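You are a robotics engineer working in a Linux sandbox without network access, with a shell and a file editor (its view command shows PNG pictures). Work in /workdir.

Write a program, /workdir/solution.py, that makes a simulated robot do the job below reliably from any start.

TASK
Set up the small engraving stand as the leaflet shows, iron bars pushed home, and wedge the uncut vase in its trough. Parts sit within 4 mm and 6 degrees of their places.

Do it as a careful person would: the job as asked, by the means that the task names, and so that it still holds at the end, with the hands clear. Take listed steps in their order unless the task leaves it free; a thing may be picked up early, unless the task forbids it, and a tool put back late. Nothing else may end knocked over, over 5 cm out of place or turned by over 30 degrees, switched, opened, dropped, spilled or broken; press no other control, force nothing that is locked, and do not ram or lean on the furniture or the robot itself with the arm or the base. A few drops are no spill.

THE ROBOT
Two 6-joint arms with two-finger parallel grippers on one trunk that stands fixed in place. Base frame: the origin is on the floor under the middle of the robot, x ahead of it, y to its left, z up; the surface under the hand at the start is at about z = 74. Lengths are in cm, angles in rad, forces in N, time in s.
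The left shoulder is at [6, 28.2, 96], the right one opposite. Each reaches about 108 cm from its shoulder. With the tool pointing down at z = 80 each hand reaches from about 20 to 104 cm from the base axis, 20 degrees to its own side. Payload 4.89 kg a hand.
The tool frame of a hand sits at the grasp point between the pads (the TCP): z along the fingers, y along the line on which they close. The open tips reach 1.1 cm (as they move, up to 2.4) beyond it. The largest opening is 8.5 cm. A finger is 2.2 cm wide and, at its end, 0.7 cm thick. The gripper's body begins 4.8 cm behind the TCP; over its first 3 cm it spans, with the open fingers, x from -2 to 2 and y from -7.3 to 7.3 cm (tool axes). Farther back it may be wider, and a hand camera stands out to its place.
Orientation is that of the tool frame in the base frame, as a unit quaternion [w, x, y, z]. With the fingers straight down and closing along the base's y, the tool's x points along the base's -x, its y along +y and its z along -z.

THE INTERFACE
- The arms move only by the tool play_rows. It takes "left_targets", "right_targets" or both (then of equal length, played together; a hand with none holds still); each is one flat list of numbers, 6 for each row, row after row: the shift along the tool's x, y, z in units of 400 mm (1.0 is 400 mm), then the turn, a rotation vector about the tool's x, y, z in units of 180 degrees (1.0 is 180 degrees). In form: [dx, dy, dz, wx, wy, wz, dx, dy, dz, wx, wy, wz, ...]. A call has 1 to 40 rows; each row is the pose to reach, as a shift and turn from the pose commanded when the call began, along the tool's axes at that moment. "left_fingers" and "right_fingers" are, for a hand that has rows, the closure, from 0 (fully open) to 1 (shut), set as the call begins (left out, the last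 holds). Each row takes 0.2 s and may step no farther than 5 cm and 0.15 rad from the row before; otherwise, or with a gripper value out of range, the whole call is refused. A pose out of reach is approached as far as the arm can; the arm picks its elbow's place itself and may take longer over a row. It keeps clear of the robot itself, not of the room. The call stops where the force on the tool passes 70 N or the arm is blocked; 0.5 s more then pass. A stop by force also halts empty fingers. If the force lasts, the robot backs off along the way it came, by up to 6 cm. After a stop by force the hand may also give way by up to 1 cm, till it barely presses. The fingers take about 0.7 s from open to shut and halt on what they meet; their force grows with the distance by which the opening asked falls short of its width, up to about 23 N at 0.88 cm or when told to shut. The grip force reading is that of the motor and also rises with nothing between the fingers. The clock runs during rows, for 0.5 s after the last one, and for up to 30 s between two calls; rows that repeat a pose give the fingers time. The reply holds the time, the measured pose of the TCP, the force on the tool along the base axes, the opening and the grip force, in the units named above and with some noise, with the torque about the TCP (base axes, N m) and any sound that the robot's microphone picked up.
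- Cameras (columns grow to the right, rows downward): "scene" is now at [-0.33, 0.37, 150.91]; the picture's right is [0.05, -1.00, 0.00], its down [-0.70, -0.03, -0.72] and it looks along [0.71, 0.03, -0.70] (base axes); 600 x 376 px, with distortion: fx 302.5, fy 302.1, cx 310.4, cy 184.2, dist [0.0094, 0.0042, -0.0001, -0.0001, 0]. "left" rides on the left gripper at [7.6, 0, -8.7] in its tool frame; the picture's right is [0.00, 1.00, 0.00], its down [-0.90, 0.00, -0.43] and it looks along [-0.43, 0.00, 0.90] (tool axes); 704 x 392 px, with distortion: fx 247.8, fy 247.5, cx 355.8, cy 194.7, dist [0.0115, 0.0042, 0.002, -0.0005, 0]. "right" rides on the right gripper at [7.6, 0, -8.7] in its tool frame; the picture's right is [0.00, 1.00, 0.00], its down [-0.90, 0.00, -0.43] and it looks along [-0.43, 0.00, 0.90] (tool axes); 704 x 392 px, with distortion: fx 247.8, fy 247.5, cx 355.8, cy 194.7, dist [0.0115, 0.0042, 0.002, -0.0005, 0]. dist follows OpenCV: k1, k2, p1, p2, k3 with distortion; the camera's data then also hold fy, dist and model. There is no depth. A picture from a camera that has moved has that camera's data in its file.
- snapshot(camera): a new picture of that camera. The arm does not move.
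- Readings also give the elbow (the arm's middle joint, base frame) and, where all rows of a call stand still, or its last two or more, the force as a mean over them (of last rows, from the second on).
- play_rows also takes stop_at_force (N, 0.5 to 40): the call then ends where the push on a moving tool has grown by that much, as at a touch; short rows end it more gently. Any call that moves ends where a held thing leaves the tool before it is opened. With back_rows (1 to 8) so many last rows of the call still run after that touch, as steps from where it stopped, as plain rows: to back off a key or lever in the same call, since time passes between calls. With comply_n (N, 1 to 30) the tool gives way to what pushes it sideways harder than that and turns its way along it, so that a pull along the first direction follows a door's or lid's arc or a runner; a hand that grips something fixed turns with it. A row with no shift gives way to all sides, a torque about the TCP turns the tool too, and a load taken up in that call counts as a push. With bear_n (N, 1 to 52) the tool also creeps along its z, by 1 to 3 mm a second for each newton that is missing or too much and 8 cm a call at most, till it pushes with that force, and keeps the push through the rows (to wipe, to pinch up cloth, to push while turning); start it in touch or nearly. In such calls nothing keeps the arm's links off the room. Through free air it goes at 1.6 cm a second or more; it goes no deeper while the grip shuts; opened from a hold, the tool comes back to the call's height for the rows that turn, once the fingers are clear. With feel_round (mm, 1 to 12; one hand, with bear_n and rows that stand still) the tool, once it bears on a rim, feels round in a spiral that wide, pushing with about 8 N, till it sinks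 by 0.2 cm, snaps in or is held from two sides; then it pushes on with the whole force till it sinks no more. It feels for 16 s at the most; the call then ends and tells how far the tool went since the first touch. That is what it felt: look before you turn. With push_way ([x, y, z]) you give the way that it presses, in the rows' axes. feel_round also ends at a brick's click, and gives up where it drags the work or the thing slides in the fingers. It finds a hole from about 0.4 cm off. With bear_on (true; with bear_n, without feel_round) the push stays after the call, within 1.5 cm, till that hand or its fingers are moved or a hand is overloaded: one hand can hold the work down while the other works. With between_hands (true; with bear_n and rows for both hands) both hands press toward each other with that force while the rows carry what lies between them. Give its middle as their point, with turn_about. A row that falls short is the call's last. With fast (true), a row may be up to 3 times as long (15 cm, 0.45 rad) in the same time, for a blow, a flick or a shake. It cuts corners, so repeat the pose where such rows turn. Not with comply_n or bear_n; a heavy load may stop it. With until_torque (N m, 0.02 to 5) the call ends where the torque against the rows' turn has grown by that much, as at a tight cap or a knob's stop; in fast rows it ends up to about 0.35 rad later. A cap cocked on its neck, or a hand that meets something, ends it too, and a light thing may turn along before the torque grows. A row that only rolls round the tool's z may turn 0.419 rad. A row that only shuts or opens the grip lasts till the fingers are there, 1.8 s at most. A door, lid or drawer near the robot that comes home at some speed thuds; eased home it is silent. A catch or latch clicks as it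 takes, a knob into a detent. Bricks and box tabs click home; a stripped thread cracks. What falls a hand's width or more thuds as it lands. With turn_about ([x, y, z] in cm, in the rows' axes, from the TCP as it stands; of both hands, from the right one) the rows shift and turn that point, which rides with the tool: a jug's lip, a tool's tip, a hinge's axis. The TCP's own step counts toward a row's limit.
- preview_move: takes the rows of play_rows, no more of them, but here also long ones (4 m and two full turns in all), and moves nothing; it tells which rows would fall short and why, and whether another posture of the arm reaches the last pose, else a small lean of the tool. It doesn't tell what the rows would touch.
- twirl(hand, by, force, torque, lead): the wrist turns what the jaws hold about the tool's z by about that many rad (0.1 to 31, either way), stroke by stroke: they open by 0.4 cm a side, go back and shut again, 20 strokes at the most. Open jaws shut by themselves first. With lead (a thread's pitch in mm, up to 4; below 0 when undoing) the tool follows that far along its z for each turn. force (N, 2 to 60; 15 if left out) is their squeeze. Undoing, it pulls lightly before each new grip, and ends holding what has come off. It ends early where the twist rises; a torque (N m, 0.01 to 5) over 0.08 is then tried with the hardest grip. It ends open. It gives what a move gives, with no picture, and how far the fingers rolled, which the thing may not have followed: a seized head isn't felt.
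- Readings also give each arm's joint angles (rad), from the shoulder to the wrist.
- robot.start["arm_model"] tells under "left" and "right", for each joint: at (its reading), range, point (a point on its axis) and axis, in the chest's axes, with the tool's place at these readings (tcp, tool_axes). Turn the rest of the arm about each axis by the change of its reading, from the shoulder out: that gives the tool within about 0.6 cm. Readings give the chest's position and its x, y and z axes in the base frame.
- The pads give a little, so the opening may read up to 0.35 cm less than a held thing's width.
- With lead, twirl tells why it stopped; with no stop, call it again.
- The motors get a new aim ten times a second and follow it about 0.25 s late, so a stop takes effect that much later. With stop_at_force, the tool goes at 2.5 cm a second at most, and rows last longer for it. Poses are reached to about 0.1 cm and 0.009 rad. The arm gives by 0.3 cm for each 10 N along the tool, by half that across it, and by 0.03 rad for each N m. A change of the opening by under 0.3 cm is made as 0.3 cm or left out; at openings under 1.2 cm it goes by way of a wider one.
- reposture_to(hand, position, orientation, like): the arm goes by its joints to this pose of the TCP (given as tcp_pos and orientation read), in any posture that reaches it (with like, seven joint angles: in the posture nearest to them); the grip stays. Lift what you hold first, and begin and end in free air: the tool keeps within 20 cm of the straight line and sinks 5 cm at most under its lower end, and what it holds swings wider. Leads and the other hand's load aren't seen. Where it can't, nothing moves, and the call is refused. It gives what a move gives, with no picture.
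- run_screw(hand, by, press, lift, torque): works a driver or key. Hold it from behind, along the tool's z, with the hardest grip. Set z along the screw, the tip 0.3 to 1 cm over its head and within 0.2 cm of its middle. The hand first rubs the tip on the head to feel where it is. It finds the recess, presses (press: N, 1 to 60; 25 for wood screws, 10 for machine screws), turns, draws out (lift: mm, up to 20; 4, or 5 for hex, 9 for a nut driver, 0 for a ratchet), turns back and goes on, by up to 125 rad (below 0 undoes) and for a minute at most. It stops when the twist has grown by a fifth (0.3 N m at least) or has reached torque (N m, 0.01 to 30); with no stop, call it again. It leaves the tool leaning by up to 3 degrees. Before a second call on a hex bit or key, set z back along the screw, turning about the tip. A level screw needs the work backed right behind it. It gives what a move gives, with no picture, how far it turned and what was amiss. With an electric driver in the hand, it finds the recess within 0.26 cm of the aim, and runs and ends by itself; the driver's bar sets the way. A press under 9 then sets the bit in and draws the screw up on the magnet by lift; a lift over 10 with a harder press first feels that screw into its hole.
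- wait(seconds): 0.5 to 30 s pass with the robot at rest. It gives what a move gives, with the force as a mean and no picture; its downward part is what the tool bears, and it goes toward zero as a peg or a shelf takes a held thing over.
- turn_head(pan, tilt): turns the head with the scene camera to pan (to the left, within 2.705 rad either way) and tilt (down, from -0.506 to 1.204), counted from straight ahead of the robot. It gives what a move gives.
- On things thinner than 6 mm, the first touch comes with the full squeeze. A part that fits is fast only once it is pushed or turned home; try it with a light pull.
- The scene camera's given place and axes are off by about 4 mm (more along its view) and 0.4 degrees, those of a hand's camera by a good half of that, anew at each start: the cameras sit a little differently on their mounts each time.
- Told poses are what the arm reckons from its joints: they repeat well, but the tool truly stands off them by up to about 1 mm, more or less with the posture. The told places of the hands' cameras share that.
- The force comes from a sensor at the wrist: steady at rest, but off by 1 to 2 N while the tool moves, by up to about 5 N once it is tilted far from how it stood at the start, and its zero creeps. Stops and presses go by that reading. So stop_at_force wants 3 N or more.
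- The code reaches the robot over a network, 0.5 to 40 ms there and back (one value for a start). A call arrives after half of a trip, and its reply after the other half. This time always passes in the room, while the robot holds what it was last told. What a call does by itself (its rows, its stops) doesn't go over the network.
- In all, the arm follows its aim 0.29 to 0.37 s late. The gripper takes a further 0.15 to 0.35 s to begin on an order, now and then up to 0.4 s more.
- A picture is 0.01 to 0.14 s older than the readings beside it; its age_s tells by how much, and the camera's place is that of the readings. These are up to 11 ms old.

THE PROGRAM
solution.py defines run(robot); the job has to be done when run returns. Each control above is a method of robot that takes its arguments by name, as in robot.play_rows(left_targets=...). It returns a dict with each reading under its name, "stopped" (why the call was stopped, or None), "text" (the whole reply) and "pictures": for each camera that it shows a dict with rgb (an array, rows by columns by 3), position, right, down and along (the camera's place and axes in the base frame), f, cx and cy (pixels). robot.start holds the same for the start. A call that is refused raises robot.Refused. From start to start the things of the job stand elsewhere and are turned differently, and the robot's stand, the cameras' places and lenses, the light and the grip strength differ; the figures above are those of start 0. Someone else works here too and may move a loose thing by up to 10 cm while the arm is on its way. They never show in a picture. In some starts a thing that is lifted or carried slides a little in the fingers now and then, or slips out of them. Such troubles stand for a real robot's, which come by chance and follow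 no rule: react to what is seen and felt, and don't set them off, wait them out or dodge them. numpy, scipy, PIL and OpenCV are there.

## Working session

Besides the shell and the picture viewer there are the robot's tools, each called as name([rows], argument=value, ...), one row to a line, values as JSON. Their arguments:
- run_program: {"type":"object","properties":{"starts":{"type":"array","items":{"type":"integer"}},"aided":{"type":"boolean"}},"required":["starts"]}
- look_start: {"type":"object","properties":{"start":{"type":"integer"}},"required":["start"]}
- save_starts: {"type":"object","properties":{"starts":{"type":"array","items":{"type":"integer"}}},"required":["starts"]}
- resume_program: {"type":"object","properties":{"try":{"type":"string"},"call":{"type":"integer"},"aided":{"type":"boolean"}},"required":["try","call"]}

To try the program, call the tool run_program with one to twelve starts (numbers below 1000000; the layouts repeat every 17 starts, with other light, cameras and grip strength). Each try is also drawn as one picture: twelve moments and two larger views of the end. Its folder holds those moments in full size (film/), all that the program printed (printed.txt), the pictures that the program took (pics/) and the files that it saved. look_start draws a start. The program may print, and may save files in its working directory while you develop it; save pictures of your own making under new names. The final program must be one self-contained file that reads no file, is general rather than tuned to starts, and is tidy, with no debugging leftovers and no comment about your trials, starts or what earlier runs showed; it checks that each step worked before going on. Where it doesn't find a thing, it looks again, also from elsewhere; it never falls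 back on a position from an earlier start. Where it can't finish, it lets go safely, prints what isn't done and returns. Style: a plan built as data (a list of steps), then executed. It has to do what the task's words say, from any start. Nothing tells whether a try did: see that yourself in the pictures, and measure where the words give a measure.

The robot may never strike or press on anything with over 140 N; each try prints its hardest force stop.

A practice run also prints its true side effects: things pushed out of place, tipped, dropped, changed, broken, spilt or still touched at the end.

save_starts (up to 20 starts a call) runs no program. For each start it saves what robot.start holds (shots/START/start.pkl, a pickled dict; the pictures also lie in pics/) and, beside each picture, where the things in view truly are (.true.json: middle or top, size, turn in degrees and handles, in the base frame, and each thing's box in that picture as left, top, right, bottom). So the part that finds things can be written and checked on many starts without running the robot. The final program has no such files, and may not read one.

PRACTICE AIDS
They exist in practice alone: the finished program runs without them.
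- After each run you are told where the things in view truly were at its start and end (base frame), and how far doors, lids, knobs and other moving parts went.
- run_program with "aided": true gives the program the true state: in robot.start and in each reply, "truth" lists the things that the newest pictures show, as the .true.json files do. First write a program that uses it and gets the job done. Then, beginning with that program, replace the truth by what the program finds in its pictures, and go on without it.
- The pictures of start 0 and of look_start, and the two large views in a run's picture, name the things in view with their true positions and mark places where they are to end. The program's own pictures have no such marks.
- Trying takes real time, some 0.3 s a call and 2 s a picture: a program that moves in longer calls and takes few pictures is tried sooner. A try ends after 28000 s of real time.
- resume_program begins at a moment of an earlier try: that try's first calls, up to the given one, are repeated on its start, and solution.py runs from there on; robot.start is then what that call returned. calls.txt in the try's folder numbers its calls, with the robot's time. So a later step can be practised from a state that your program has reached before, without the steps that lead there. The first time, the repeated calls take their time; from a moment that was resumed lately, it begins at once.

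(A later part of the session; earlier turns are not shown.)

```bash
cd /workdir && cat src/i_work.py
```

```text
# ---------------------------------------------------------------- doing the steps

PUT_DOWN = [(0, 0, 2.5)]
HARD = 7.0
PATIENCE = 9
PROBES = [(0, 0), (0, 0), (0.2, 0), (-0.2, 0), (0, 0.2), (0, -0.2)]


class Shifted(Trouble):
    """A close look has shown a part so far from where it seemed that its grip has to be planned anew."""


def unsteadiness(shape, pose):
    """A cost for laying a shape down on a small foot."""
    points = place(pose, shape.points)
    foot = np.ptp(place(inverse(pose), points[points[:, 2] < TABLE + 0.05]), axis=0)
    return 0.7 * (pose[2, 3] - TABLE) / max(np.median(foot), 1.0)


class Fitter(Lookout):
    """A rig that does the steps of a plan."""

    def __init__(self, robot, plan):
        super().__init__(robot, plan)
        self.fetched, self.chance = [], np.random.default_rng(0)

    def done(self, step):
        return step.part is not None and self.standing_out(step) < HOME

    def goal(self, step):
        """Where the step's part is let go, and the offsets along which it comes there."""
        lead = np.array(step.lead, float) @ self.base.pose[:3, :3].T
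        return moved(self.seat(step) @ turn(X, step.slant), -step.short * self.way_in(step)), lead

    def spaces_at(self, step, part):
        """What the hands will have to keep clear of when a step comes, if it is done with that part."""
        earlier = [s for s in self.plan[:self.plan.index(step)] if not s.part]
        used = [body for body in self.loose() if any(s.kind == body.kind for s in earlier)]
        built = [Body(s.kind, self.base.pose @ s.seat) for s in earlier]
        return [self.space(hand, [part] + used, built) for hand in self.hands]

    def direct_move(self, step, part):
        """The best way to take a part straight to the step's seat."""
        goal, lead = self.goal(step)
        return cheapest(best_move(space, part, goal, lead, goal_costs(space, part.kind, goal, lead))
                        for space in self.spaces_at(step, part))

    def free_places(self, part):
        """Poses in which a part could be laid on the table, away from everything and from the finished stand."""
        stand = [Body(step.kind, self.base.pose @ step.seat) for step in self.plan]
        solid = solid_of([body for body in self.bodies if body is not part] + stand)
        spots = place(self.base.pose, grid(np.arange(-15, 16, 2.0), np.arange(-52, 53, 2.0), [1.0]).reshape(-1, 3))
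        room = np.minimum(solid.distance(spots, 8), 0.5 * solid.distance(spots + 10 * Z, 16))
        merit = room - 0.03 * np.linalg.norm(spots - part.position, axis=1) - 0.05 * np.maximum(spots[:, 0] - 65, 0)
        turns = np.concatenate([turn(Z, np.arange(0, 360, 30)) @ upright(rest) for rest in part.shape.rests])
        turns = moved(turns, (TABLE - place(turns, part.shape.points)[..., 2].min(1))[:, None] * Z)
        for _ in range(6):
            spot = spots[merit.argmax()]
            merit = np.where(np.linalg.norm(spots - spot, axis=1) < 10, -np.inf, merit)
            poses = moved(turns, spot * (1, 1, 0))
            points = place(poses, part.shape.points)
            on_table = place(inverse(self.base.pose), points)[..., 0].min(1) > -20
            yield poses[on_table & (solid.distance(points).min(1) > 1.5)]

    def move_by_table(self, step, part):
        """The best way to lay a part on the table now so that it can be taken to the step's seat from there."""
        best, (goal, lead) = Move(), self.goal(step)
        later = [(space, goal_costs(space, part.kind, goal, lead)) for space in self.spaces_at(step, part)]
        for tries, places in enumerate(self.free_places(part)):
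            for pose in places:
                onward = cheapest(best_move(space, Body(part.kind, pose), goal, lead, costs, 40) for space, costs in later)
                for space in [self.space(hand, [part]) for hand in self.hands if onward.cost + 2 < best.cost]:
                    move = best_move(space, part, pose, PUT_DOWN, goal_costs(space, part.kind, pose, PUT_DOWN), 80)
                    move.cost += onward.cost + unsteadiness(part.shape, pose)
                    best = cheapest([best, move])
            if best.hand and tries:
                break
        return best

    def foresee(self, step):
        """A move that fetches out a part that the stand would be in the way of later, if there is such a part."""
        for later in {s.kind: s for s in self.plan[self.plan.index(step):] if s.kind != step.kind}.values():
            for part in self.loose(later.kind):
                cost = 0 if part in self.fetched else self.direct_move(later, part).cost
                if cost > HARD:
                    move = self.move_by_table(later, part)
                    shut_in = cost == np.inf and taking_cost(self.spaces_at(later, part), part.kind, part.pose) > HARD
                    LOG("   foresee", part.kind, cost, move.cost, shut_in)  #D
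                    if move.cost < (np.inf if shut_in else min(cost + 2, 2 * HARD)):
                        self.fetched.append(part)
                        return move
        return Move()

    def take(self, move):
        """Looks at a part from just above it, grips it and checks the grip."""
        hand, part = move.hand, move.part
        hand.attempt = part.pose @ move.twin @ move.grip
        self.travel(hand, hand.attempt @ shift(z=-BACK_OFF), move.opening)
        views, before = [self.look(hand.camera)], part.pose
        basis = freedom(0.25, 0.03, 0.3, 10 / part.shape.radius)
        snap(part, basis, views, self.bodies)
        adjust({part: basis}, views, self.bodies)
        LOG("   hover", part.kind, "moved %.2f" % gap_between(part.shape, part.pose, before))  #D
        DUMP("hover", self, views)  #D
        if not shown(part, views, self.bodies):
            self.bodies.remove(part)
            raise Trouble(f"the {part.kind} is not where it was")
        if gap_between(part.shape, part.pose, before) > 0.8:
            raise Shifted(f"the {part.kind} lies a little off")
        tool = part.pose @ move.twin @ move.grip
        self.glide(hand, tool @ shift(z=-BACK_OFF + 1))
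        touched = self.feel(hand, [tool @ shift(z=-1), tool], 5, 0.45)
        if touched and apart(hand.pose, tool)[0] > 0.4:
            self.glide(hand, tool @ shift(z=-BACK_OFF))
            raise Trouble(f"the fingers met something on their way to the {part.kind}")
        self.glide(hand, tool @ shift(z=-0.25) if touched else tool)
        self.fingers(hand, 0)
        LOG("   gripped gap %.2f of %.2f" % (hand.gap, move.width), difference(hand.pose, tool)[:3], hand.force, touched)  #D
        if abs(hand.gap - move.width) > 0.45:
            self.fingers(hand, move.opening)
            self.glide(hand, tool @ shift(z=-BACK_OFF))
            raise Trouble(f"the fingers did not close on the {part.kind}")
        hand.load, hand.width, part.state = part, hand.gap, "held"
        hand.grip, hand.planned_grip = inverse(part.pose @ move.twin) @ hand.pose, move.grip
        part.pose = hand.centred_load()
        hand.grip = inverse(part.pose) @ hand.pose

    def watch(self, hand, goal):
        """Brings the other hand's camera to where it sees the load on its way to a goal, and gives the cameras that do."""
        other, part, tool = self.other(hand), hand.load, goal @ hand.grip
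        space = self.space(other, ahead=[*hand.line(hand.pose, tool, 4), tool @ shift(z=-BACK_OFF)])
        screens = Solid(np.r_[solid_of([body for body in self.bodies if body is not part]).corners, hand.gripper()])
        def worth(directions):
            return (1 + np.abs(directions @ hand.pose[:3, 1])) / 2 * (1 - 0.5 * directions[:, 2] ** 2)
        vantages = space.vantages(place(part.pose, part.shape.template[0][:40]), screens, worth)
        for _, pose in itertools.islice(vantages, 0, 40, 4):
            with contextlib.suppress(Trouble):
                if self.visit(other, [pose]):
                    LOG("   watch", True, (other.pose @ other.camera_place)[:3, 3] - part.position)  #D
                    return [hand.camera, other.camera]
        LOG("   watch", False)  #D
        self.park(other)
        return [hand.camera]

    def sight(self, hand, cameras, supports):
        """Measures how the load lies in the fingers, and where the parts are that it is to go on."""
        part, views = hand.load, [self.look(camera) for camera in cameras]
        DUMP("sight", self, views)  #D
        freedoms = {self.base: freedom(0.01, 0.01, 0.01, 0.01)}
        for step in supports:
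            step.part.pose = self.base.pose @ step.seat
            freedoms[step.part] = freedom(0.08, 0.03, 0.15, 4 / step.part.shape.radius)
        adjust(freedoms, views, self.bodies, slack=0.07)
        expected = hand.centred_load()
        for slide in (1, 2.5, 5):
            axes, pads = hand.pose[:3, :3], (hand.pose @ shift(z=tip_reach(hand.gap) - 1.2))[:3, 3]
            turns = axes * np.radians([0.7, 3 * slide, 0.7])
            basis = np.block([[axes * (0.25 * slide, 0.035, 0.25 * slide), np.cross(turns.T, expected[:3, 3] - pads).T],
                              [np.zeros((3, 3)), turns]])
            part.pose = expected
            snap(part, basis, views, self.bodies)
            adjust({**freedoms, part: basis}, views, self.bodies, slack=0.07)
            LOG("   sight", slide, difference(part.pose, expected)[:3], np.degrees(difference(part.pose, expected)[3:]).round(1), [ERR(s.part) for s in supports])  #D
            if shown(part, views, self.bodies):
                hand.grip = inverse(part.pose) @ hand.pose
                return
        part.pose = expected
        raise Trouble(f"the {part.kind} is not to be seen in the fingers")

    def still_holds(self, hand, cameras):
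        """Looks whether the load still lies in the fingers as it did."""
        views, others = [self.look(camera) for camera in cameras], [body for body in self.bodies if body is not hand.load]
        support, _, area = coverage(hand.load, views, [view.render(others) for view in views])
        LOG("   holds %.2f %.1f" % (support, area))  #D
        return support > 0.45 or area < 2

    def insert(self, hand, step):
        """Takes the load to the step's seat: it is sighted just before, and then felt in."""
        (goal, lead), way = self.goal(step), self.way_in(step)
        sideways = np.array([self.base.pose[:3, 1], np.cross(way, self.base.pose[:3, 1])])
        step.begun, hand.attempt = True, goal @ hand.grip
        self.travel(hand, moved(goal, lead[0]) @ hand.grip)
        LOG("   carried", hand.force)  #D
        cameras = self.watch(hand, goal)
        for probe in PROBES:
            for _ in range(3):
                self.sight(hand, cameras, [self.steps[name] for name in step.on])
                goal = moved(self.goal(step)[0], probe @ sideways)
                error = gap_between(hand.load.shape, hand.load.pose, moved(goal, lead[0]))
                self.glide(hand, moved(goal, lead[0]) @ hand.grip, 0.5, stop_at_force=10)
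                if error < 0.6:
                    break
            path = [moved(goal, offset) @ hand.grip for offset in [*lead, 0 * way]]
            reached = 1 + len(list(itertools.takewhile(lambda pose: self.ease(hand, pose), path[1:])))
            LOG("   insert", step.name, probe, "left", goal[:3, 3] - hand.load.position, hand.force)  #D
            if reached == len(path) and self.still_holds(hand, cameras):
                return cameras
            for pose in path[reached - 1::-1]:
                self.glide(hand, pose, 0.5)
        raise Trouble(f"the {step.name} does not go in")

    def let_go(self, hand, pose, state):
        part, hand.load = hand.load, None
        part.pose, part.state = pose, state
        self.fingers(hand, hand.width + 1)
        LOG("   opened", hand.force)  #D
        away = hand.pose @ shift(z=-BACK_OFF)
        if self.feel(hand, [away], 6, 0.5):
            LOG("   SNAGGED", hand.force)  #D
            self.fingers(hand, hand.width + 2)
        self.glide(hand, away)
        return part

    def put_down(self, hand, pose):
        """Lays the load on the table, and looks where it has come to rest."""
        self.travel(hand, moved(pose, PUT_DOWN[0]) @ hand.grip)
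        cameras = self.watch(hand, pose)
        self.sight(hand, cameras, [])
        self.glide(hand, moved(pose, PUT_DOWN[0]) @ hand.grip, 0.5, stop_at_force=10)
        self.feel(hand, [moved(pose, -0.8 * Z) @ hand.grip], 4)
        part = self.let_go(hand, hand.load.pose, "loose")
        views = [self.look(camera) for camera in cameras]
        refine(part, views, self.bodies)
        if not shown(part, views, self.bodies):
            self.bodies.remove(part)
            raise Trouble(f"the {part.kind} did not stay as it was laid down")

    def fit(self, step):
        """Fetches a part for the step, by way of the table if it has to be gripped anew, and seats it."""
        parts, aside = self.loose(step.kind), self.foresee(step)
        if not parts:
            raise Trouble(f"no {step.kind} is to be seen")
        needed = place(self.goal(step)[0], SHAPES[step.kind].points)
        covering = [part for part in self.loose() if solid_of([part]).distance(needed).min() < 0.3]
        move = cheapest(self.direct_move(step, part) for part in parts if covering in ([], [part]))
        if not aside.hand and not move.hand:
            aside = cheapest(self.move_by_table([s for s in self.plan if s.kind == part.kind and not s.part][0], part)
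                             for part in covering or parts)
        if aside.hand:
            LOG(step.name, "by table", aside.part.kind, DESCRIBE(aside))  #D
            self.take(aside)
            return self.put_down(aside.hand, aside.goal)
        if not move.hand:
            return self.drag(covering or parts)
        LOG(step.name, DESCRIBE(move))  #D
        self.take(move)
        cameras = self.insert(move.hand, step)
        step.part = self.let_go(move.hand, self.goal(step)[0], "seated")
        views = [self.look(camera) for camera in cameras]
        DUMP("seated", self, views)  #D
        if not self.in_place(step, views):
            raise Trouble(f"the {step.name} did not stay in its place")

    def push_home(self, step):
        """Pushes a bar with the back of the shut fingers until its collar is at the cheek, without racking the stand."""
        way, travel = self.way_in(step), self.standing_out(step)
        end = place(step.part.pose, step.part.shape.ends)[0]
        turns = make_pose(self.base.pose[:3, :3]) @ turn(X, [0, 20, -20])[:, None] @ turn(Z, [90, -90]) @ POINTING_DOWN
        tools = moved(turns.reshape(-1, 4, 4), end - 1.35 * way) @ shift(z=1.5 - tip_reach(0))
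        offsets = [2.8 * Z - 1.5 * way, -1.5 * way, (travel + 0.07 * min(step.pushes, 6)) * way]
        hand, tool = self.bring_fingertips(step.part, tools, np.zeros(len(tools)), offsets)
        if not hand:
            raise Trouble(f"the {step.name} can not be reached")
        step.pushes += 1
        if self.feel(hand, [moved(tool, offsets[1])], 5, 0.3):
            return self.glide(hand, moved(tool, offsets[0]), 0.5)
        self.feel(hand, [moved(tool, offsets[2])], 6, 0.1)
        LOG("   push", step.name, "pushed %.2f of %.2f" % ((hand.pose[:3, 3] - tool[:3, 3]) @ way, travel), hand.force)  #D
        self.glide(hand, moved(hand.pose, -0.8 * way), 0.1)
        self.glide(hand, moved(hand.pose, -1.5 * way), 0.5)

    def bring_fingertips(self, part, tools, costs, offsets):
        """Takes a shut hand to the first of some offsets from the best of some tool poses that touch a part."""
        choices = []
        for hand in self.hands:
            space = self.space(hand, [part])
            totals = costs + space.awkwardness(tools)
            stages = [lambda poses, _, offset=offset: (moved(poses, offset), 0) for offset in [0 * Z, *offsets]]
            totals += tightness(space.sweep(tools, stages, totals < np.inf))
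            choices += [(totals[i], hand, tools[i]) for i in np.argsort(totals)[:5] if totals[i] < np.inf]
        for _, hand, tool in sorted(choices, key=lambda choice: choice[0]):
            if self.visit(hand, [moved(tool, offsets[0])], 0):
                hand.attempt = tool
                return hand, tool
        return None, None

    def press(self, part, force, draw=0 * Z):
        """Presses the shut fingers on a part's top and perhaps draws it along; tells whether a hand could get there."""
        solid, tilts = solid_of([part]), np.array([0, 25, -25, 45, -45])
        columns = place(part.pose, part.shape.template[0][:40])[:, None] + np.arange(0, 25, 0.1)[:, None] * Z
        tops = columns[np.arange(len(columns)), (solid.distance(columns) > 0).argmax(1)]
        corners = make_pose(position=np.outer(1.1 * np.sign(tilts), X) - tip_reach(0) * Z)
        turns = turn(Z, np.arange(0, 360, 30))[:, None] @ turn(Y, tilts) @ POINTING_DOWN @ corners
        tools = moved(turns.reshape(-1, 4, 4), tops[:, None]).reshape(-1, 4, 4)
        costs = np.repeat(0.5 * np.linalg.norm((tops - part.position)[:, :2], axis=1), len(tools) // len(tops))
        costs[solid.distance(place(tools, gripper_points(0))).min(1) < -0.15] = np.inf
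        hand, tool = self.bring_fingertips(part, tools, costs, [2 * Z, draw / 2, draw, draw + 2 * Z])
        if hand:
            felt = self.feel(hand, [moved(tool, -2 * Z)], force, 0.15)
            LOG("   press", part.kind, felt, difference(hand.pose, tool)[:3], draw, hand.pose[2, 2], hand.force)  #D
            if felt and draw.any():
                self.glide(hand, moved(hand.pose, -0.15 * Z))
                LOG("   bearing", hand.force)  #D
                self.feel(hand, [moved(hand.pose, draw)], 15, 0.3)
                LOG("   drawn", difference(hand.pose, tool)[:3], hand.force)  #D
            self.glide(hand, moved(hand.pose, 2.5 * Z), 0.5)
        return hand is not None

    def draws(self, part):
        """Shifts along the table that would bring a part to where it can be gripped, the likeliest first."""
        others = [body for body in self.bodies if body is not part]
        ways = turn(Z, np.arange(0, 360, 30))[:, :3, 0]
        if isinstance(part.shape, Lathed):
            ways = np.outer((1, -1), unit(part.pose[:3, 2] * (1, 1, 0)))
        points, shifts = place(part.pose, part.shape.points), ways[:, None] * np.arange(16)[:, None]
        tipping = np.ptp(points[:, 2]) / (np.ptp(points @ ways.T, axis=0) + 0.1)
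        points = points + shifts[:, :, None] + 0.2 * Z
        fixed, loose = [solid_of([body for body in others if (body.state == "loose") == wanted]).distance(points).min(2)
                        for wanted in (False, True)]
        free = np.minimum.accumulate(fixed, 1) > min(fixed[0, 0], 0) - 0.1
        free &= (place(inverse(self.base.pose), points)[..., :2] > (-20, -60)).all((2, 3))
        shoving = np.minimum.accumulate(loose, 1) < min(loose[0, 0], 0) - 0.1
        spaces, rated = [self.space(hand, [part]) for hand in self.hands], []
        for way in range(len(ways)):
            before = 2 * HARD
            for length in filter(lambda length: free[way, length], (2, 4, 7, 11, 15)):
                cost = min(taking_cost(spaces, part.kind, moved(part.pose, shifts[way, length])), 2 * HARD)
                rated.append((cost + 0.2 * before + 0.1 * length + tipping[way] + 3 * shoving[way, length]
                              + self.chance.normal(0, 0.4), way, length))
                before = cost
        return [shifts[way, length] for _, way, length in sorted(rated)[:10]]

    def drag(self, parts):
        """Draws one of some parts that no grip suits out into the open, and looks where it has got to."""
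        if not any(self.press(part, 4, draw) for part in parts for draw in self.draws(part)):
            self.bodies = [body for body in self.bodies if body not in parts]
            raise Trouble(f"no grip on the {parts[0].kind} suits")
        self.survey()

    def set_aside(self, hand):
        """Lowers the load at some free place on the table until it touches, and lets go."""
        part, space = hand.load, self.space(hand)
        for height in (0.3, 1, 3, 7):
            for poses in self.free_places(part):
                poses = moved((poses[:, None] @ part.shape.twins).reshape(-1, 4, 4), height * Z)
                tools = poses @ hand.grip
                costs = space.putting(tools, np.full(len(tools), hand.width), PUT_DOWN) + 0.5 * poses[:, 2, 3]
                tools = tools[np.argsort(costs)[:min(5, np.isfinite(costs).sum())]]
                if self.visit(hand, moved(tools, part.shape.radius * Z)):
                    self.feel(hand, [moved(hand.pose, -(part.shape.radius + height + 1) * Z)], 4, 0.4)
                    return self.let_go(hand, part.pose, "loose")
        raise Trouble(f"there is no place to lay the {part.kind}")

    def free_hands(self):
        """Lays aside whatever is held, and takes both hands to their rests."""
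        for hand in self.hands:
            if hand.load:
                with contextlib.suppress(Trouble):
                    self.park(self.other(hand))
                self.set_aside(hand)
        self.park_both()

    def note(self, trouble):
        """Reports some trouble, and keeps in mind the tool pose that was being tried unless a part merely moved."""
        print(f"Trouble: {trouble}")
        LOG("TROUBLE", repr(trouble), TRACE(trouble))  #D
        for hand in self.hands:
            if hand.attempt is not None and not isinstance(trouble, (Dropped, Shifted)):
                hand.failures.append(hand.attempt)
            hand.attempt = None

    def work(self):
        """Does the next thing that the plan asks for, and tells whether a last look shows it all done."""
        step = next((step for step in self.plan if not self.done(step)), None)
        if step is None:
            self.survey()
            return all(map(self.done, self.plan))
        self.park_both()
        if not step.part:
            self.fit(step)
        elif step.slides:
            self.push_home(step)
            self.survey()
        else:
            any(self.press(upper.part, 12) for upper in self.plan if upper.part and step.name in (upper.name, *upper.on))
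            self.survey()
        for hand in self.hands:
            hand.attempt = None
        return False


def run(robot):
    plan = make_plan()
    fitter = Fitter(robot, plan)
    HOOK(fitter)  #D
    unsure, furthest, patience = True, 0, PATIENCE
    while patience > 0:
        try:
            if unsure:
                fitter.free_hands()
                fitter.survey()
                unsure = False
            if fitter.work():
                print("The stand is set up and the vase is wedged in its trough.")
                return
            patience -= 0.5
        except Exception as trouble:
            fitter.note(trouble)
            unsure, patience = not isinstance(trouble, Shifted), patience - 1
        if sum(map(fitter.done, plan)) > furthest:
            furthest, patience = furthest + 1, PATIENCE
    with contextlib.suppress(Trouble):
        fitter.free_hands()
    print("Not done:", ", ".join(step.name for step in plan if not fitter.done(step)) or "the last check")
```

```bash
cd /workdir && cat src/f_planning.py src/g_rig.py
```

```text
# ---------------------------------------------------------------- planning

# The table, the wall, the partition and the show vases, as they stand about the fixed base board.
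FURNITURE = np.array([block((-22, 50), (-65, 160), (-10, -0.25)), block((-150, 60), (-90, -68), (-40, 150)),
                      block((47, 70), 160, (-40, 150)), block((32, 48), (47, 110), (0, 42))])
LEAFLET_FOLD = block((-9.6, 9.7), 21, (0, 26.5), top_x=(-0.2, 0.5))
CLUTTER = block((30, 130), 100, (TABLE, TABLE + 12))
BACK_OFF = 7.0
DEPTHS = (-0.4, 0.5, 1.0, 1.8)

# For each kind of part: the axis that the fingers close along, the width there, the middles of the grips, and a penalty.
GRIPS = {
    "leg": [(axis, 2.8, [(0, 0, 2.4), (0, 0, 1.0), (0, 0, -0.5)], 0) for axis in (X, Y)],
    "bearer": [(X, 3.2, [(0, 0, -1.3)], 0), (X, 3.2, [(0, 4.5, 0.5), (0, -4.5, 0.5)], 2),
               (Z, 5.4, [(0, 4.7, 0), (0, -4.7, 0)], 2)],
    "plank": [(Y, 5.6, [(0, 0, 0.7)], 0), (Y, 5.6, [(2.5, 0, 0.7), (-2.5, 0, 0.7)], 1.5), (Z, 4.2, [(0, 0, 0)], 1)],
    "bar": [(spin(Z, roll) @ X, 1.0, [(0, 0, -2.3)], abs(roll)) for roll in (0, 0.2, -0.2, 0.4, -0.4)]
           + [(X, 1.0, [(0, 0, -5.8), (0, 0, 0.5), (0, 0, 3.5)], 2), (X, 1.0, [(0, 0, -7.5), (0, 0, 6.5)], 5)],
    "cleat": [(X, 2.4, [(0, 0, 1.0), (0, 0, 2.1)], 0), (Y, 4.8, [(0, 0, 1.0), (0, 0, 2.1)], 0.3)],
    "wedge": [(Y, 2.8, [(-0.2, 0, 1.0), (-0.1, 0, 2.2), (0, 0, 3.0), (0, 0, 3.7)], 0),
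              (unit(X - Z / 14), 2.7, [(-0.15, 0, 2.2), (-0.05, 0, 3.6)], 3)],
    "vase": [(spin(Z, roll) @ X, 5.0, [(0, 0, -2.2)], abs(roll)) for roll in (0, 0.35, -0.35)]
            + [(X, 5.6, [(0, 0, 1.0)], 5)],
}


@cache
def grips_of(kind):
    """The tool's poses in a part's frame that grip it, with their widths and with costs for a poor hold."""
    shape, tools, widths, costs = SHAPES[kind], [], [], []
    for axis, width, middles, penalty in GRIPS[kind]:
        side = unit(np.cross(axis, Z if abs(axis[2]) < 0.5 else X))
        frames = np.concatenate([make_pose(np.c_[side, sign * axis, np.cross(side, sign * axis)])
                                 @ turn(Y, np.arange(0, 360, 10)) for sign in (1, -1)])
        poses = np.concatenate([moved(frames, middle) @ shift(z=depth - tip_reach(width))
                                for middle in middles for depth in DEPTHS])
        shallow = isinstance(shape, Lathed) * np.tile(np.repeat(1.5 / np.abs(DEPTHS), len(frames)), len(middles))
        pads = grid(np.linspace(-0.9, 0.9, 4), [-width / 2, width / 2], tip_reach(width) - np.arange(0.1, 3.7, 0.25))
        touching = shape.solid.distance(place(poses, pads.swapaxes(0, 1).reshape(-1, 3))) < 0.1
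        area = touching.reshape(len(poses), 2, -1).sum(2).min(1) * 0.55 * 0.25
        points = gripper_points(width + 1)
        free = np.minimum(shape.solid.distance(place(poses, points)).min(1) - 0.35,
                          (shape.solid.distance(place(poses, HAND_BALLS[:, :3]), 6) - HAND_BALLS[:, 3]).min(1) - 0.8)
        good = (free > 0) & (area > 0.9)
        tools, widths = tools + [poses[good]], widths + [np.full(good.sum(), width)]
        costs.append(penalty + 5 / area[good] + shallow[good])
    tools, widths, costs = map(np.concatenate, (tools, widths, costs))
    return tools, widths, costs - costs.min()


def thinned(length, count):
    """At most count indices into a ranked list: all of the first few, and ever fewer of the later ones."""
    return np.unique(np.geomspace(1, max(length, 1), count).astype(int))[:length] - 1


def tightness(clearance):
    return np.where(clearance > 0.25, 0.6 / (np.abs(clearance) + 0.1), np.inf)


class Space:
    """What a hand has to keep clear of: some blocks, and the other arm as balls."""

    def __init__(self, hand, blocks, other_arm):
        self.hand, self.solid, self.other_arm = hand, Solid(blocks), other_arm

    def cluttered(self):
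        """This space without the layer above the table in which a loose thing may stand."""
        return Space(self.hand, np.r_[self.solid.corners, [CLUTTER]], self.other_arm)

    def clearance(self, tools, gaps, load=None):
        """How far the arm, the hand and the points of its load stay from it all, in each of some tool poses."""
        joints, result = self.hand.joints(tools), np.full(len(tools), -9.0)
        gaps = np.broadcast_to(np.round(gaps, 1), len(tools))
        for gap in np.unique(gaps):
            rows = np.flatnonzero((gaps == gap) & ~np.isnan(joints[:, 0]))
            links, wrist = self.hand.balls(joints[rows]), place_balls(tools[rows], HAND_BALLS)
            balls, fingers = np.concatenate([links[:, 3:], wrist], 1), place_balls(tools[rows], FINGER_BALLS)
            points = gripper_points(gap) if load is None else np.r_[gripper_points(gap), load]
            result[rows] = np.min([(self.solid.distance(balls[..., :3], 11) - balls[..., 3]).min(1) - 0.5,
                                   self.solid.distance(place(tools[rows], points)).min(1),
                                   ball_gap(np.concatenate([balls, fingers], 1), self.other_arm),
                                   10 * (ball_gap(np.concatenate([wrist[:, 3:], fingers], 1), links[:, :13]) + 1.5)], 0)
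        return result

    def awkwardness(self, tools):
        """A cost for tool poses that lean, that bring joints near their limits, or that are like one that failed."""
        joints = self.hand.joints(tools)
        margins = np.minimum(joints - self.hand.limits[:, 0], self.hand.limits[:, 1] - joints)
        lean = np.arccos(np.clip(-tools[:, 2, 2], -1, 1))
        across = np.maximum(-np.sign(self.hand.shoulder[1]) * tools[:, 1, 3], 0)
        cost = 2 * np.exp(-margins / 0.15).sum(1) + 1.5 * lean ** 2 + 0.0015 * across ** 2
        for failed in self.hand.failures:
            cost += 3 * (np.abs(tools - failed) < (0.4, 0.4, 0.4, 2.5)).all((1, 2))
        return np.where(np.isnan(cost) | (lean > 1.65), np.inf, cost)

    def sweep(self, tools, stages, allowed):
        """The least clearance over stages, each a function from tool poses and their indices to poses and openings."""
        result = np.where(allowed, 3.0, -9.0)
        for stage in stages:
            rows = np.flatnonzero(result > 0.25)
            result[rows] = np.minimum(result[rows], self.clearance(*stage(tools[rows], rows)))
        return result

    def taking(self, tools, widths):
        """The cost of gripping something in each of some tool poses, and the opening to come with."""
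        cost, choices = self.awkwardness(tools), []
        closed = self.sweep(tools, [lambda poses, rows: (poses, widths[rows])], cost < np.inf)
        for spare in (1.0, 0.5):
            gaps = np.minimum(widths + 2 * spare, 8.5)
            stages = [lambda poses, rows, back=back: (poses @ shift(z=-back), gaps[rows]) for back in (0, 2, 4.5, BACK_OFF)]
            choices.append(tightness(np.minimum(closed, self.sweep(tools, stages, closed > 0.25))) + 0.5 / spare)
        return cost + np.min(choices, 0), np.minimum(widths + np.where(np.argmin(choices, 0), 1, 2), 8.5)

    def putting(self, tools, widths, lead):
        """The cost of bringing something along the offsets in lead to each of some tool poses, and of letting go."""
        cost = self.awkwardness(tools)
        stages = [lambda poses, rows, back=back: (poses @ shift(z=-back), widths[rows] + 1) for back in (0, 3, BACK_OFF)]
        stages += [lambda poses, rows, offset=offset: (moved(poses, offset), widths[rows]) for offset in lead]
        return cost + tightness(self.sweep(tools, stages, cost < np.inf) - 0.1)

    def ways_up(self, pose, gap, load=None):
        """Rows that rise from a pose without nearing anything, each to a height from which the hand may travel."""
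        inward, ways, free = unit((self.hand.shoulder - pose[:3, 3]) * (1, 1, 0)), [], self.cluttered()
        for penalty, direction in ((0, Z), (6, Z + 0.6 * inward), (8, Z - pose[:3, 2]), (12, inward)):
            rows = moved(pose, np.arange(0, 42, 2.0)[:, None] * unit(direction))
            clearance = self.clearance(rows, gap, load)
            safe = np.minimum.accumulate(clearance[1:]) > min(0.6, clearance[0] - 0.15)
            tops = np.flatnonzero(np.r_[True, safe] & (free.clearance(rows, gap, load) > 2))
            ways += [(2 * top + penalty, rows[:top + 1]) for top in tops[::2]]
        return ways

    def way_out(self):
        """A pose near the hand's with more room, and nearer its rest, that it gets to without nearing anything."""
        lengths = np.arange(9)
        ways = moved(self.hand.pose, BALL[:, None] * lengths[:, None]).reshape(-1, 4, 4)
        near, far = [space.clearance(ways, self.hand.gap, self.hand.load_points()).reshape(len(BALL), -1)
                     for space in (self, self.cluttered())]
        safe = np.minimum.accumulate(near, 1) > min(0.6, near[0, 0] - 0.15)
        merit = np.where(safe, near + far - 0.02 * lengths, -np.inf).ravel()
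        return ways[np.argmax(merit - 0.05 * np.linalg.norm(ways[:, :3, 3] - self.hand.rest[:3, 3], axis=1))]

    def route(self, end, gap, load=None, step=4.0):
        """Rows up from the hand's pose, and rows on across and down to a pose, as low as is safe; None if none are."""
        if ball_gap(self.hand.sweep(end[None]), self.other_arm) < 0.25:
            return None
        free, ups, downs = self.cluttered(), self.ways_up(self.hand.pose, self.hand.gap, load), self.ways_up(end, gap, load)
        pairs = sorted(itertools.product(ups, downs), key=lambda pair: pair[0][0] + pair[1][0])
        pairs = [pairs[i] for i in thinned(len(pairs), 40)]
        middle = moved(self.hand.rest, (14, -0.4 * self.hand.rest[1, 3], 0))
        for vias, straight in itertools.product(([], [middle]), (True, False)):
            for (_, up), (_, down) in pairs:
                corners = [up[-1], *vias, down[-1]]
                across = np.concatenate([self.hand.line(a, b, step, straight) for a, b in zip(corners, corners[1:])])
                if all(free.clearance(across, width, load).min() > 1.9 for width in {gap, self.hand.gap}):
                    return up[1:], np.concatenate([across, down[-1:], down[::-1]])
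        return None

    def first_clear(self, tools, costs):
        """Those of some tool poses that stand well clear of everything, cheapest first."""
        order, free = np.argsort(costs)[:np.isfinite(costs).sum()], self.cluttered()
        for i in range(0, len(order), 150):
            rows = order[i:i + 150]
            for row in rows[free.clearance(tools[rows], self.hand.gap) > 2.5]:
                yield costs[row], tools[row]

    def vantages(self, points, screens, worth):
        """Tool poses from which the hand's camera sees some points past screens; worth rates the directions."""
        middle = points.mean(0)
        reach = max(21, 8 + 1.4 * np.linalg.norm(points - middle, axis=1).max())
        frames = (turn(Z, np.arange(0, 360, 20))[:, None] @ turn(Y, [115, 130, 145, 165])).reshape(-1, 4, 4)
        frames = np.concatenate([moved(frames, middle) @ shift(z=-distance) for distance in (reach, reach + 7)])
        seen = np.array([~screens.hides(points + 0.3 * unit(eye - points), eye) for eye in frames[:, :3, 3]])
        merit = worth(frames[:, :3, 2]) * reach / np.linalg.norm(frames[:, :3, 3] - middle, axis=1)
        aims = (turn(Z, np.arange(0, 360, 45))[:, None] @ turn(Y, [0, 25, -25]) @ turn(X, -15)).reshape(-1, 4, 4)
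        cameras = frames[:, None] @ aims
        local = place(inverse(cameras), points)
        framed = (np.abs(local[..., 0]) < 1.15 * local[..., 2]) & (np.abs(local[..., 1] / local[..., 2] + 0.28) < 0.42)
        merit = ((framed & seen[:, None]).mean(2) * merit[:, None]).ravel()
        tools = cameras.reshape(-1, 4, 4) @ inverse(self.hand.camera_place)
        costs = np.where(merit > 0.15 * merit.max(), 0.3 * self.awkwardness(tools) - 6 * merit, np.inf)
        return self.first_clear(tools, costs)


@dataclass
class Move:
    """A way to take a part, seen as one of its twins, to a goal."""
    cost: float = np.inf
    hand: Hand = None
    part: Body = None
    twin: np.ndarray = None
    grip: np.ndarray = None
    width: float = None
    opening: float = None
    goal: np.ndarray = None


def cheapest(moves):
    return min(moves, key=lambda move: move.cost, default=Move())


def goal_costs(space, kind, goal, lead):
    """The cost of each grip on a kind of part for putting it at a goal."""
    grips, widths, costs = grips_of(kind)
    return costs + space.putting(goal @ grips, widths, lead)


def taking_cost(spaces, kind, pose):
    """The cost of the easiest way for a hand to grip a kind of part in some pose, judged by a sample of its grips."""
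    grips, widths, costs = grips_of(kind)
    twin, grip = grid(range(len(SHAPES[kind].twins)), range(len(grips))).reshape(-1, 2).T
    tools, best = pose @ SHAPES[kind].twins[twin] @ grips[grip], np.inf
    for space in spaces:
        guess = costs[grip] + space.awkwardness(tools)
        rows = np.argsort(guess)[thinned(np.isfinite(guess).sum(), 400)]
        best = (space.taking(tools[rows], widths[grip[rows]])[0] + costs[grip[rows]]).min(initial=best)
    return best


def best_move(space, part, goal, lead, costs, batch=250):
    """The cheapest move of a part to a goal, given what each grip costs there."""
    grips, widths, _ = grips_of(part.kind)
    twin, grip = grid(range(len(part.shape.twins)), np.flatnonzero(costs < np.inf)).reshape(-1, 2).T.astype(int)
    tools = part.pose @ part.shape.twins[twin] @ grips[grip]
    guess = costs[grip] + space.awkwardness(tools)
    order, best = np.argsort(guess)[:np.isfinite(guess).sum()], Move()
    for rows in np.split(order, range(batch, len(order), batch)):
        if not len(rows) or guess[rows[0]] + 0.7 > best.cost:
            break
        taking, openings = space.taking(tools[rows], widths[grip[rows]])
        totals = taking + costs[grip[rows]]
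        for i in np.argsort(totals)[:min(8, np.sum(totals < best.cost))]:
            tool, chosen = tools[rows[i]], grip[rows[i]]
            load = place(inverse(grips[chosen]), part.shape.points)
            if (space.ways_up(tool, widths[chosen], load) and space.ways_up(tool @ shift(z=-BACK_OFF), openings[i])
                    and space.ways_up(moved(goal, lead[0]) @ grips[chosen], widths[chosen], load)):
                best = Move(totals[i], space.hand, part, part.shape.twins[twin[rows[i]]], grips[chosen], widths[chosen],
                            openings[i], goal)
                break
    return best


# ---------------------------------------------------------------- driving the robot


class Dropped(Trouble):
    """A part has left the fingers."""


class Rig:
    """The robot with its two hands and three cameras, and the things known to be around it."""

    def __init__(self, robot):
        self.robot, self.head = robot, Camera("scene")
        self.hands = [Hand(name, robot.start) for name in ("left", "right")]
        self.base, self.bodies = None, []

    def other(self, hand):
        return self.hands[hand is self.hands[0]]

    def space(self, hand, without=(), extra=(), ahead=()):
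        """What the hand has to keep clear of, but for its load; ahead are poses that the other hand is about to take."""
        bodies = [body for body in self.bodies if body is not hand.load and body not in without] + list(extra)
        blocks = [place(self.base.pose, FURNITURE) if self.base else CLUTTER[None] - 12 * Z]
        blocks += [body.corners for body in bodies]
        blocks += [place(body.pose, LEAFLET_FOLD[None]) for body in bodies if body.kind == "leaflet"]
        other = self.other(hand)
        return Space(hand, np.concatenate(blocks), np.r_[other.bulk(), other.sweep(np.array([other.pose, *ahead]))])

    def play(self, hand, poses, gap=None, **options):
        """Takes the hand through some poses, and tells whether it was stopped on the way."""
        if gap is not None:
            options[f"{hand.name}_fingers"] = float(np.clip(1 - gap / 8.5, 0, 1))
        for i in range(0, len(poses), 40):
            rows = inverse(hand.pose) @ np.array(poses[i:i + 40])
            rows = np.c_[rows[:, :3, 3] / 40, Rotation.from_matrix(rows[:, :3, :3]).as_rotvec() / np.pi]
            try:
                reply = self.robot.play_rows(**{f"{hand.name}_targets": rows.ravel().tolist()}, **options)
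            except self.robot.Refused as refusal:
                raise Trouble(f"a move was refused: {refusal}") from refusal
            for each in self.hands:
                each.read(reply)
            self.reply = reply  #D
            if reply["stopped"] and "as much as was asked" not in reply["stopped"]: LOG("stopped", hand.name, reply["stopped"], hand.pose[:3, 3], hand.force)  #D
            if hand.load and (hand.gap < hand.width - 0.7 or "left the tool" in (reply["stopped"] or "")):
                LOG("DROP", hand.load.kind, hand.load.position - self.base.position, "gap", hand.gap, hand.width, reply["stopped"])  #D
                kind = hand.load.kind
                self.bodies.remove(hand.load)
                hand.load = None
                raise Dropped(f"the {kind} slipped out of the fingers")
            if reply["stopped"]:
                return True
        return False

    def fingers(self, hand, gap):
        self.play(hand, [hand.pose] * 4, gap)

    def arrive(self, hand, rows, **options):
        """Takes the hand through some rows and makes sure that it got to the last."""
        stopped = self.play(hand, [*rows, rows[-1]], **options)
        distance, angle = apart(hand.pose, rows[-1])
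        if stopped or distance > 1.5 or angle > 5:
            raise Trouble(f"the {hand.name} hand did not get where it was sent")

    def glide(self, hand, pose, step=1.0, **options):
        self.arrive(hand, hand.line(hand.pose, pose, step), **options)

    def feel(self, hand, poses, force, step=0.2):
        """Goes slowly through some poses until something is felt, and tells whether it was."""
        rows = np.concatenate([hand.line(a, b, step) for a, b in zip([hand.pose, *poses], poses)])
        return self.play(hand, rows, stop_at_force=force)

    def ease(self, hand, pose):
        """Feels its way to a pose, going on after a light touch as long as that gains ground; tells whether it got there."""
        before, left = np.inf, apart(hand.pose, pose)[0]
        while left < before - 0.1:
            touched = self.feel(hand, [pose], 5, 0.15)
            before, left = left, apart(hand.pose, pose)[0]
            if touched: LOG("   touched, left %.2f" % left, hand.force)  #D
            if not touched or left < 0.2:
                break
        return left < 0.35

    def route(self, hand, pose, gap):
        return self.space(hand).route(pose, hand.gap if gap is None else gap, hand.load_points(), 3.0 if hand.load else 4.0)

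    def edge_out(self, hand):
        LOG("   edge out", hand.name, hand.pose[:3, 3], self.space(hand).way_out()[:3, 3])  #D
        self.feel(hand, [self.space(hand).way_out()], 8, 0.5)

    def visit(self, hand, poses, gap=None):
        """Takes the hand to the first of some poses that it has a clear way to, and tells whether there was one."""
        for _ in range(3):
            if not self.space(hand).ways_up(hand.pose, hand.gap, hand.load_points()):
                self.edge_out(hand)
        for pose in poses:
            way = self.route(hand, pose, gap)
            if way:
                up, onward = way
                if len(up):
                    self.arrive(hand, up)
                self.arrive(hand, onward, gap=gap)
                return True
        return False

    def travel(self, hand, pose, gap=None):
        """Takes the hand to a pose by a clear way, and sets its opening on the way."""
        if not self.visit(hand, [pose], gap):
            raise Trouble(f"there is no clear way for the {hand.name} hand")

    def park(self, hand):
        """Takes an empty hand to its rest, edging toward it as long as it has no clear way."""
        for _ in range(4):
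            if apart(hand.pose, hand.rest)[0] < 3 or self.visit(hand, [hand.rest], 8.5):
                return
            self.edge_out(hand)
        self.travel(hand, hand.rest, 8.5)

    def park_both(self):
        """Takes both hands to their rests, first the one that has a clear way; one that is held up tries again last."""
        order = sorted(self.hands, key=lambda hand: self.route(hand, hand.rest, 8.5) is None)
        with contextlib.suppress(Trouble):
            self.park(order[0])
        for hand in reversed(order):
            self.park(hand)

    def look(self, camera):
        picture = self.robot.snapshot(camera=camera.name)
        self.truth = picture.get("truth")  #D
        hulls = [corners for hand in self.hands for corners in hand.gripper()]
        hulls += [ball[:3] + ball[3] * BALL for hand in self.hands if hand.camera is not camera for ball in hand.bulk()]
        return View(camera, picture["pictures"][camera.name], hulls)
```

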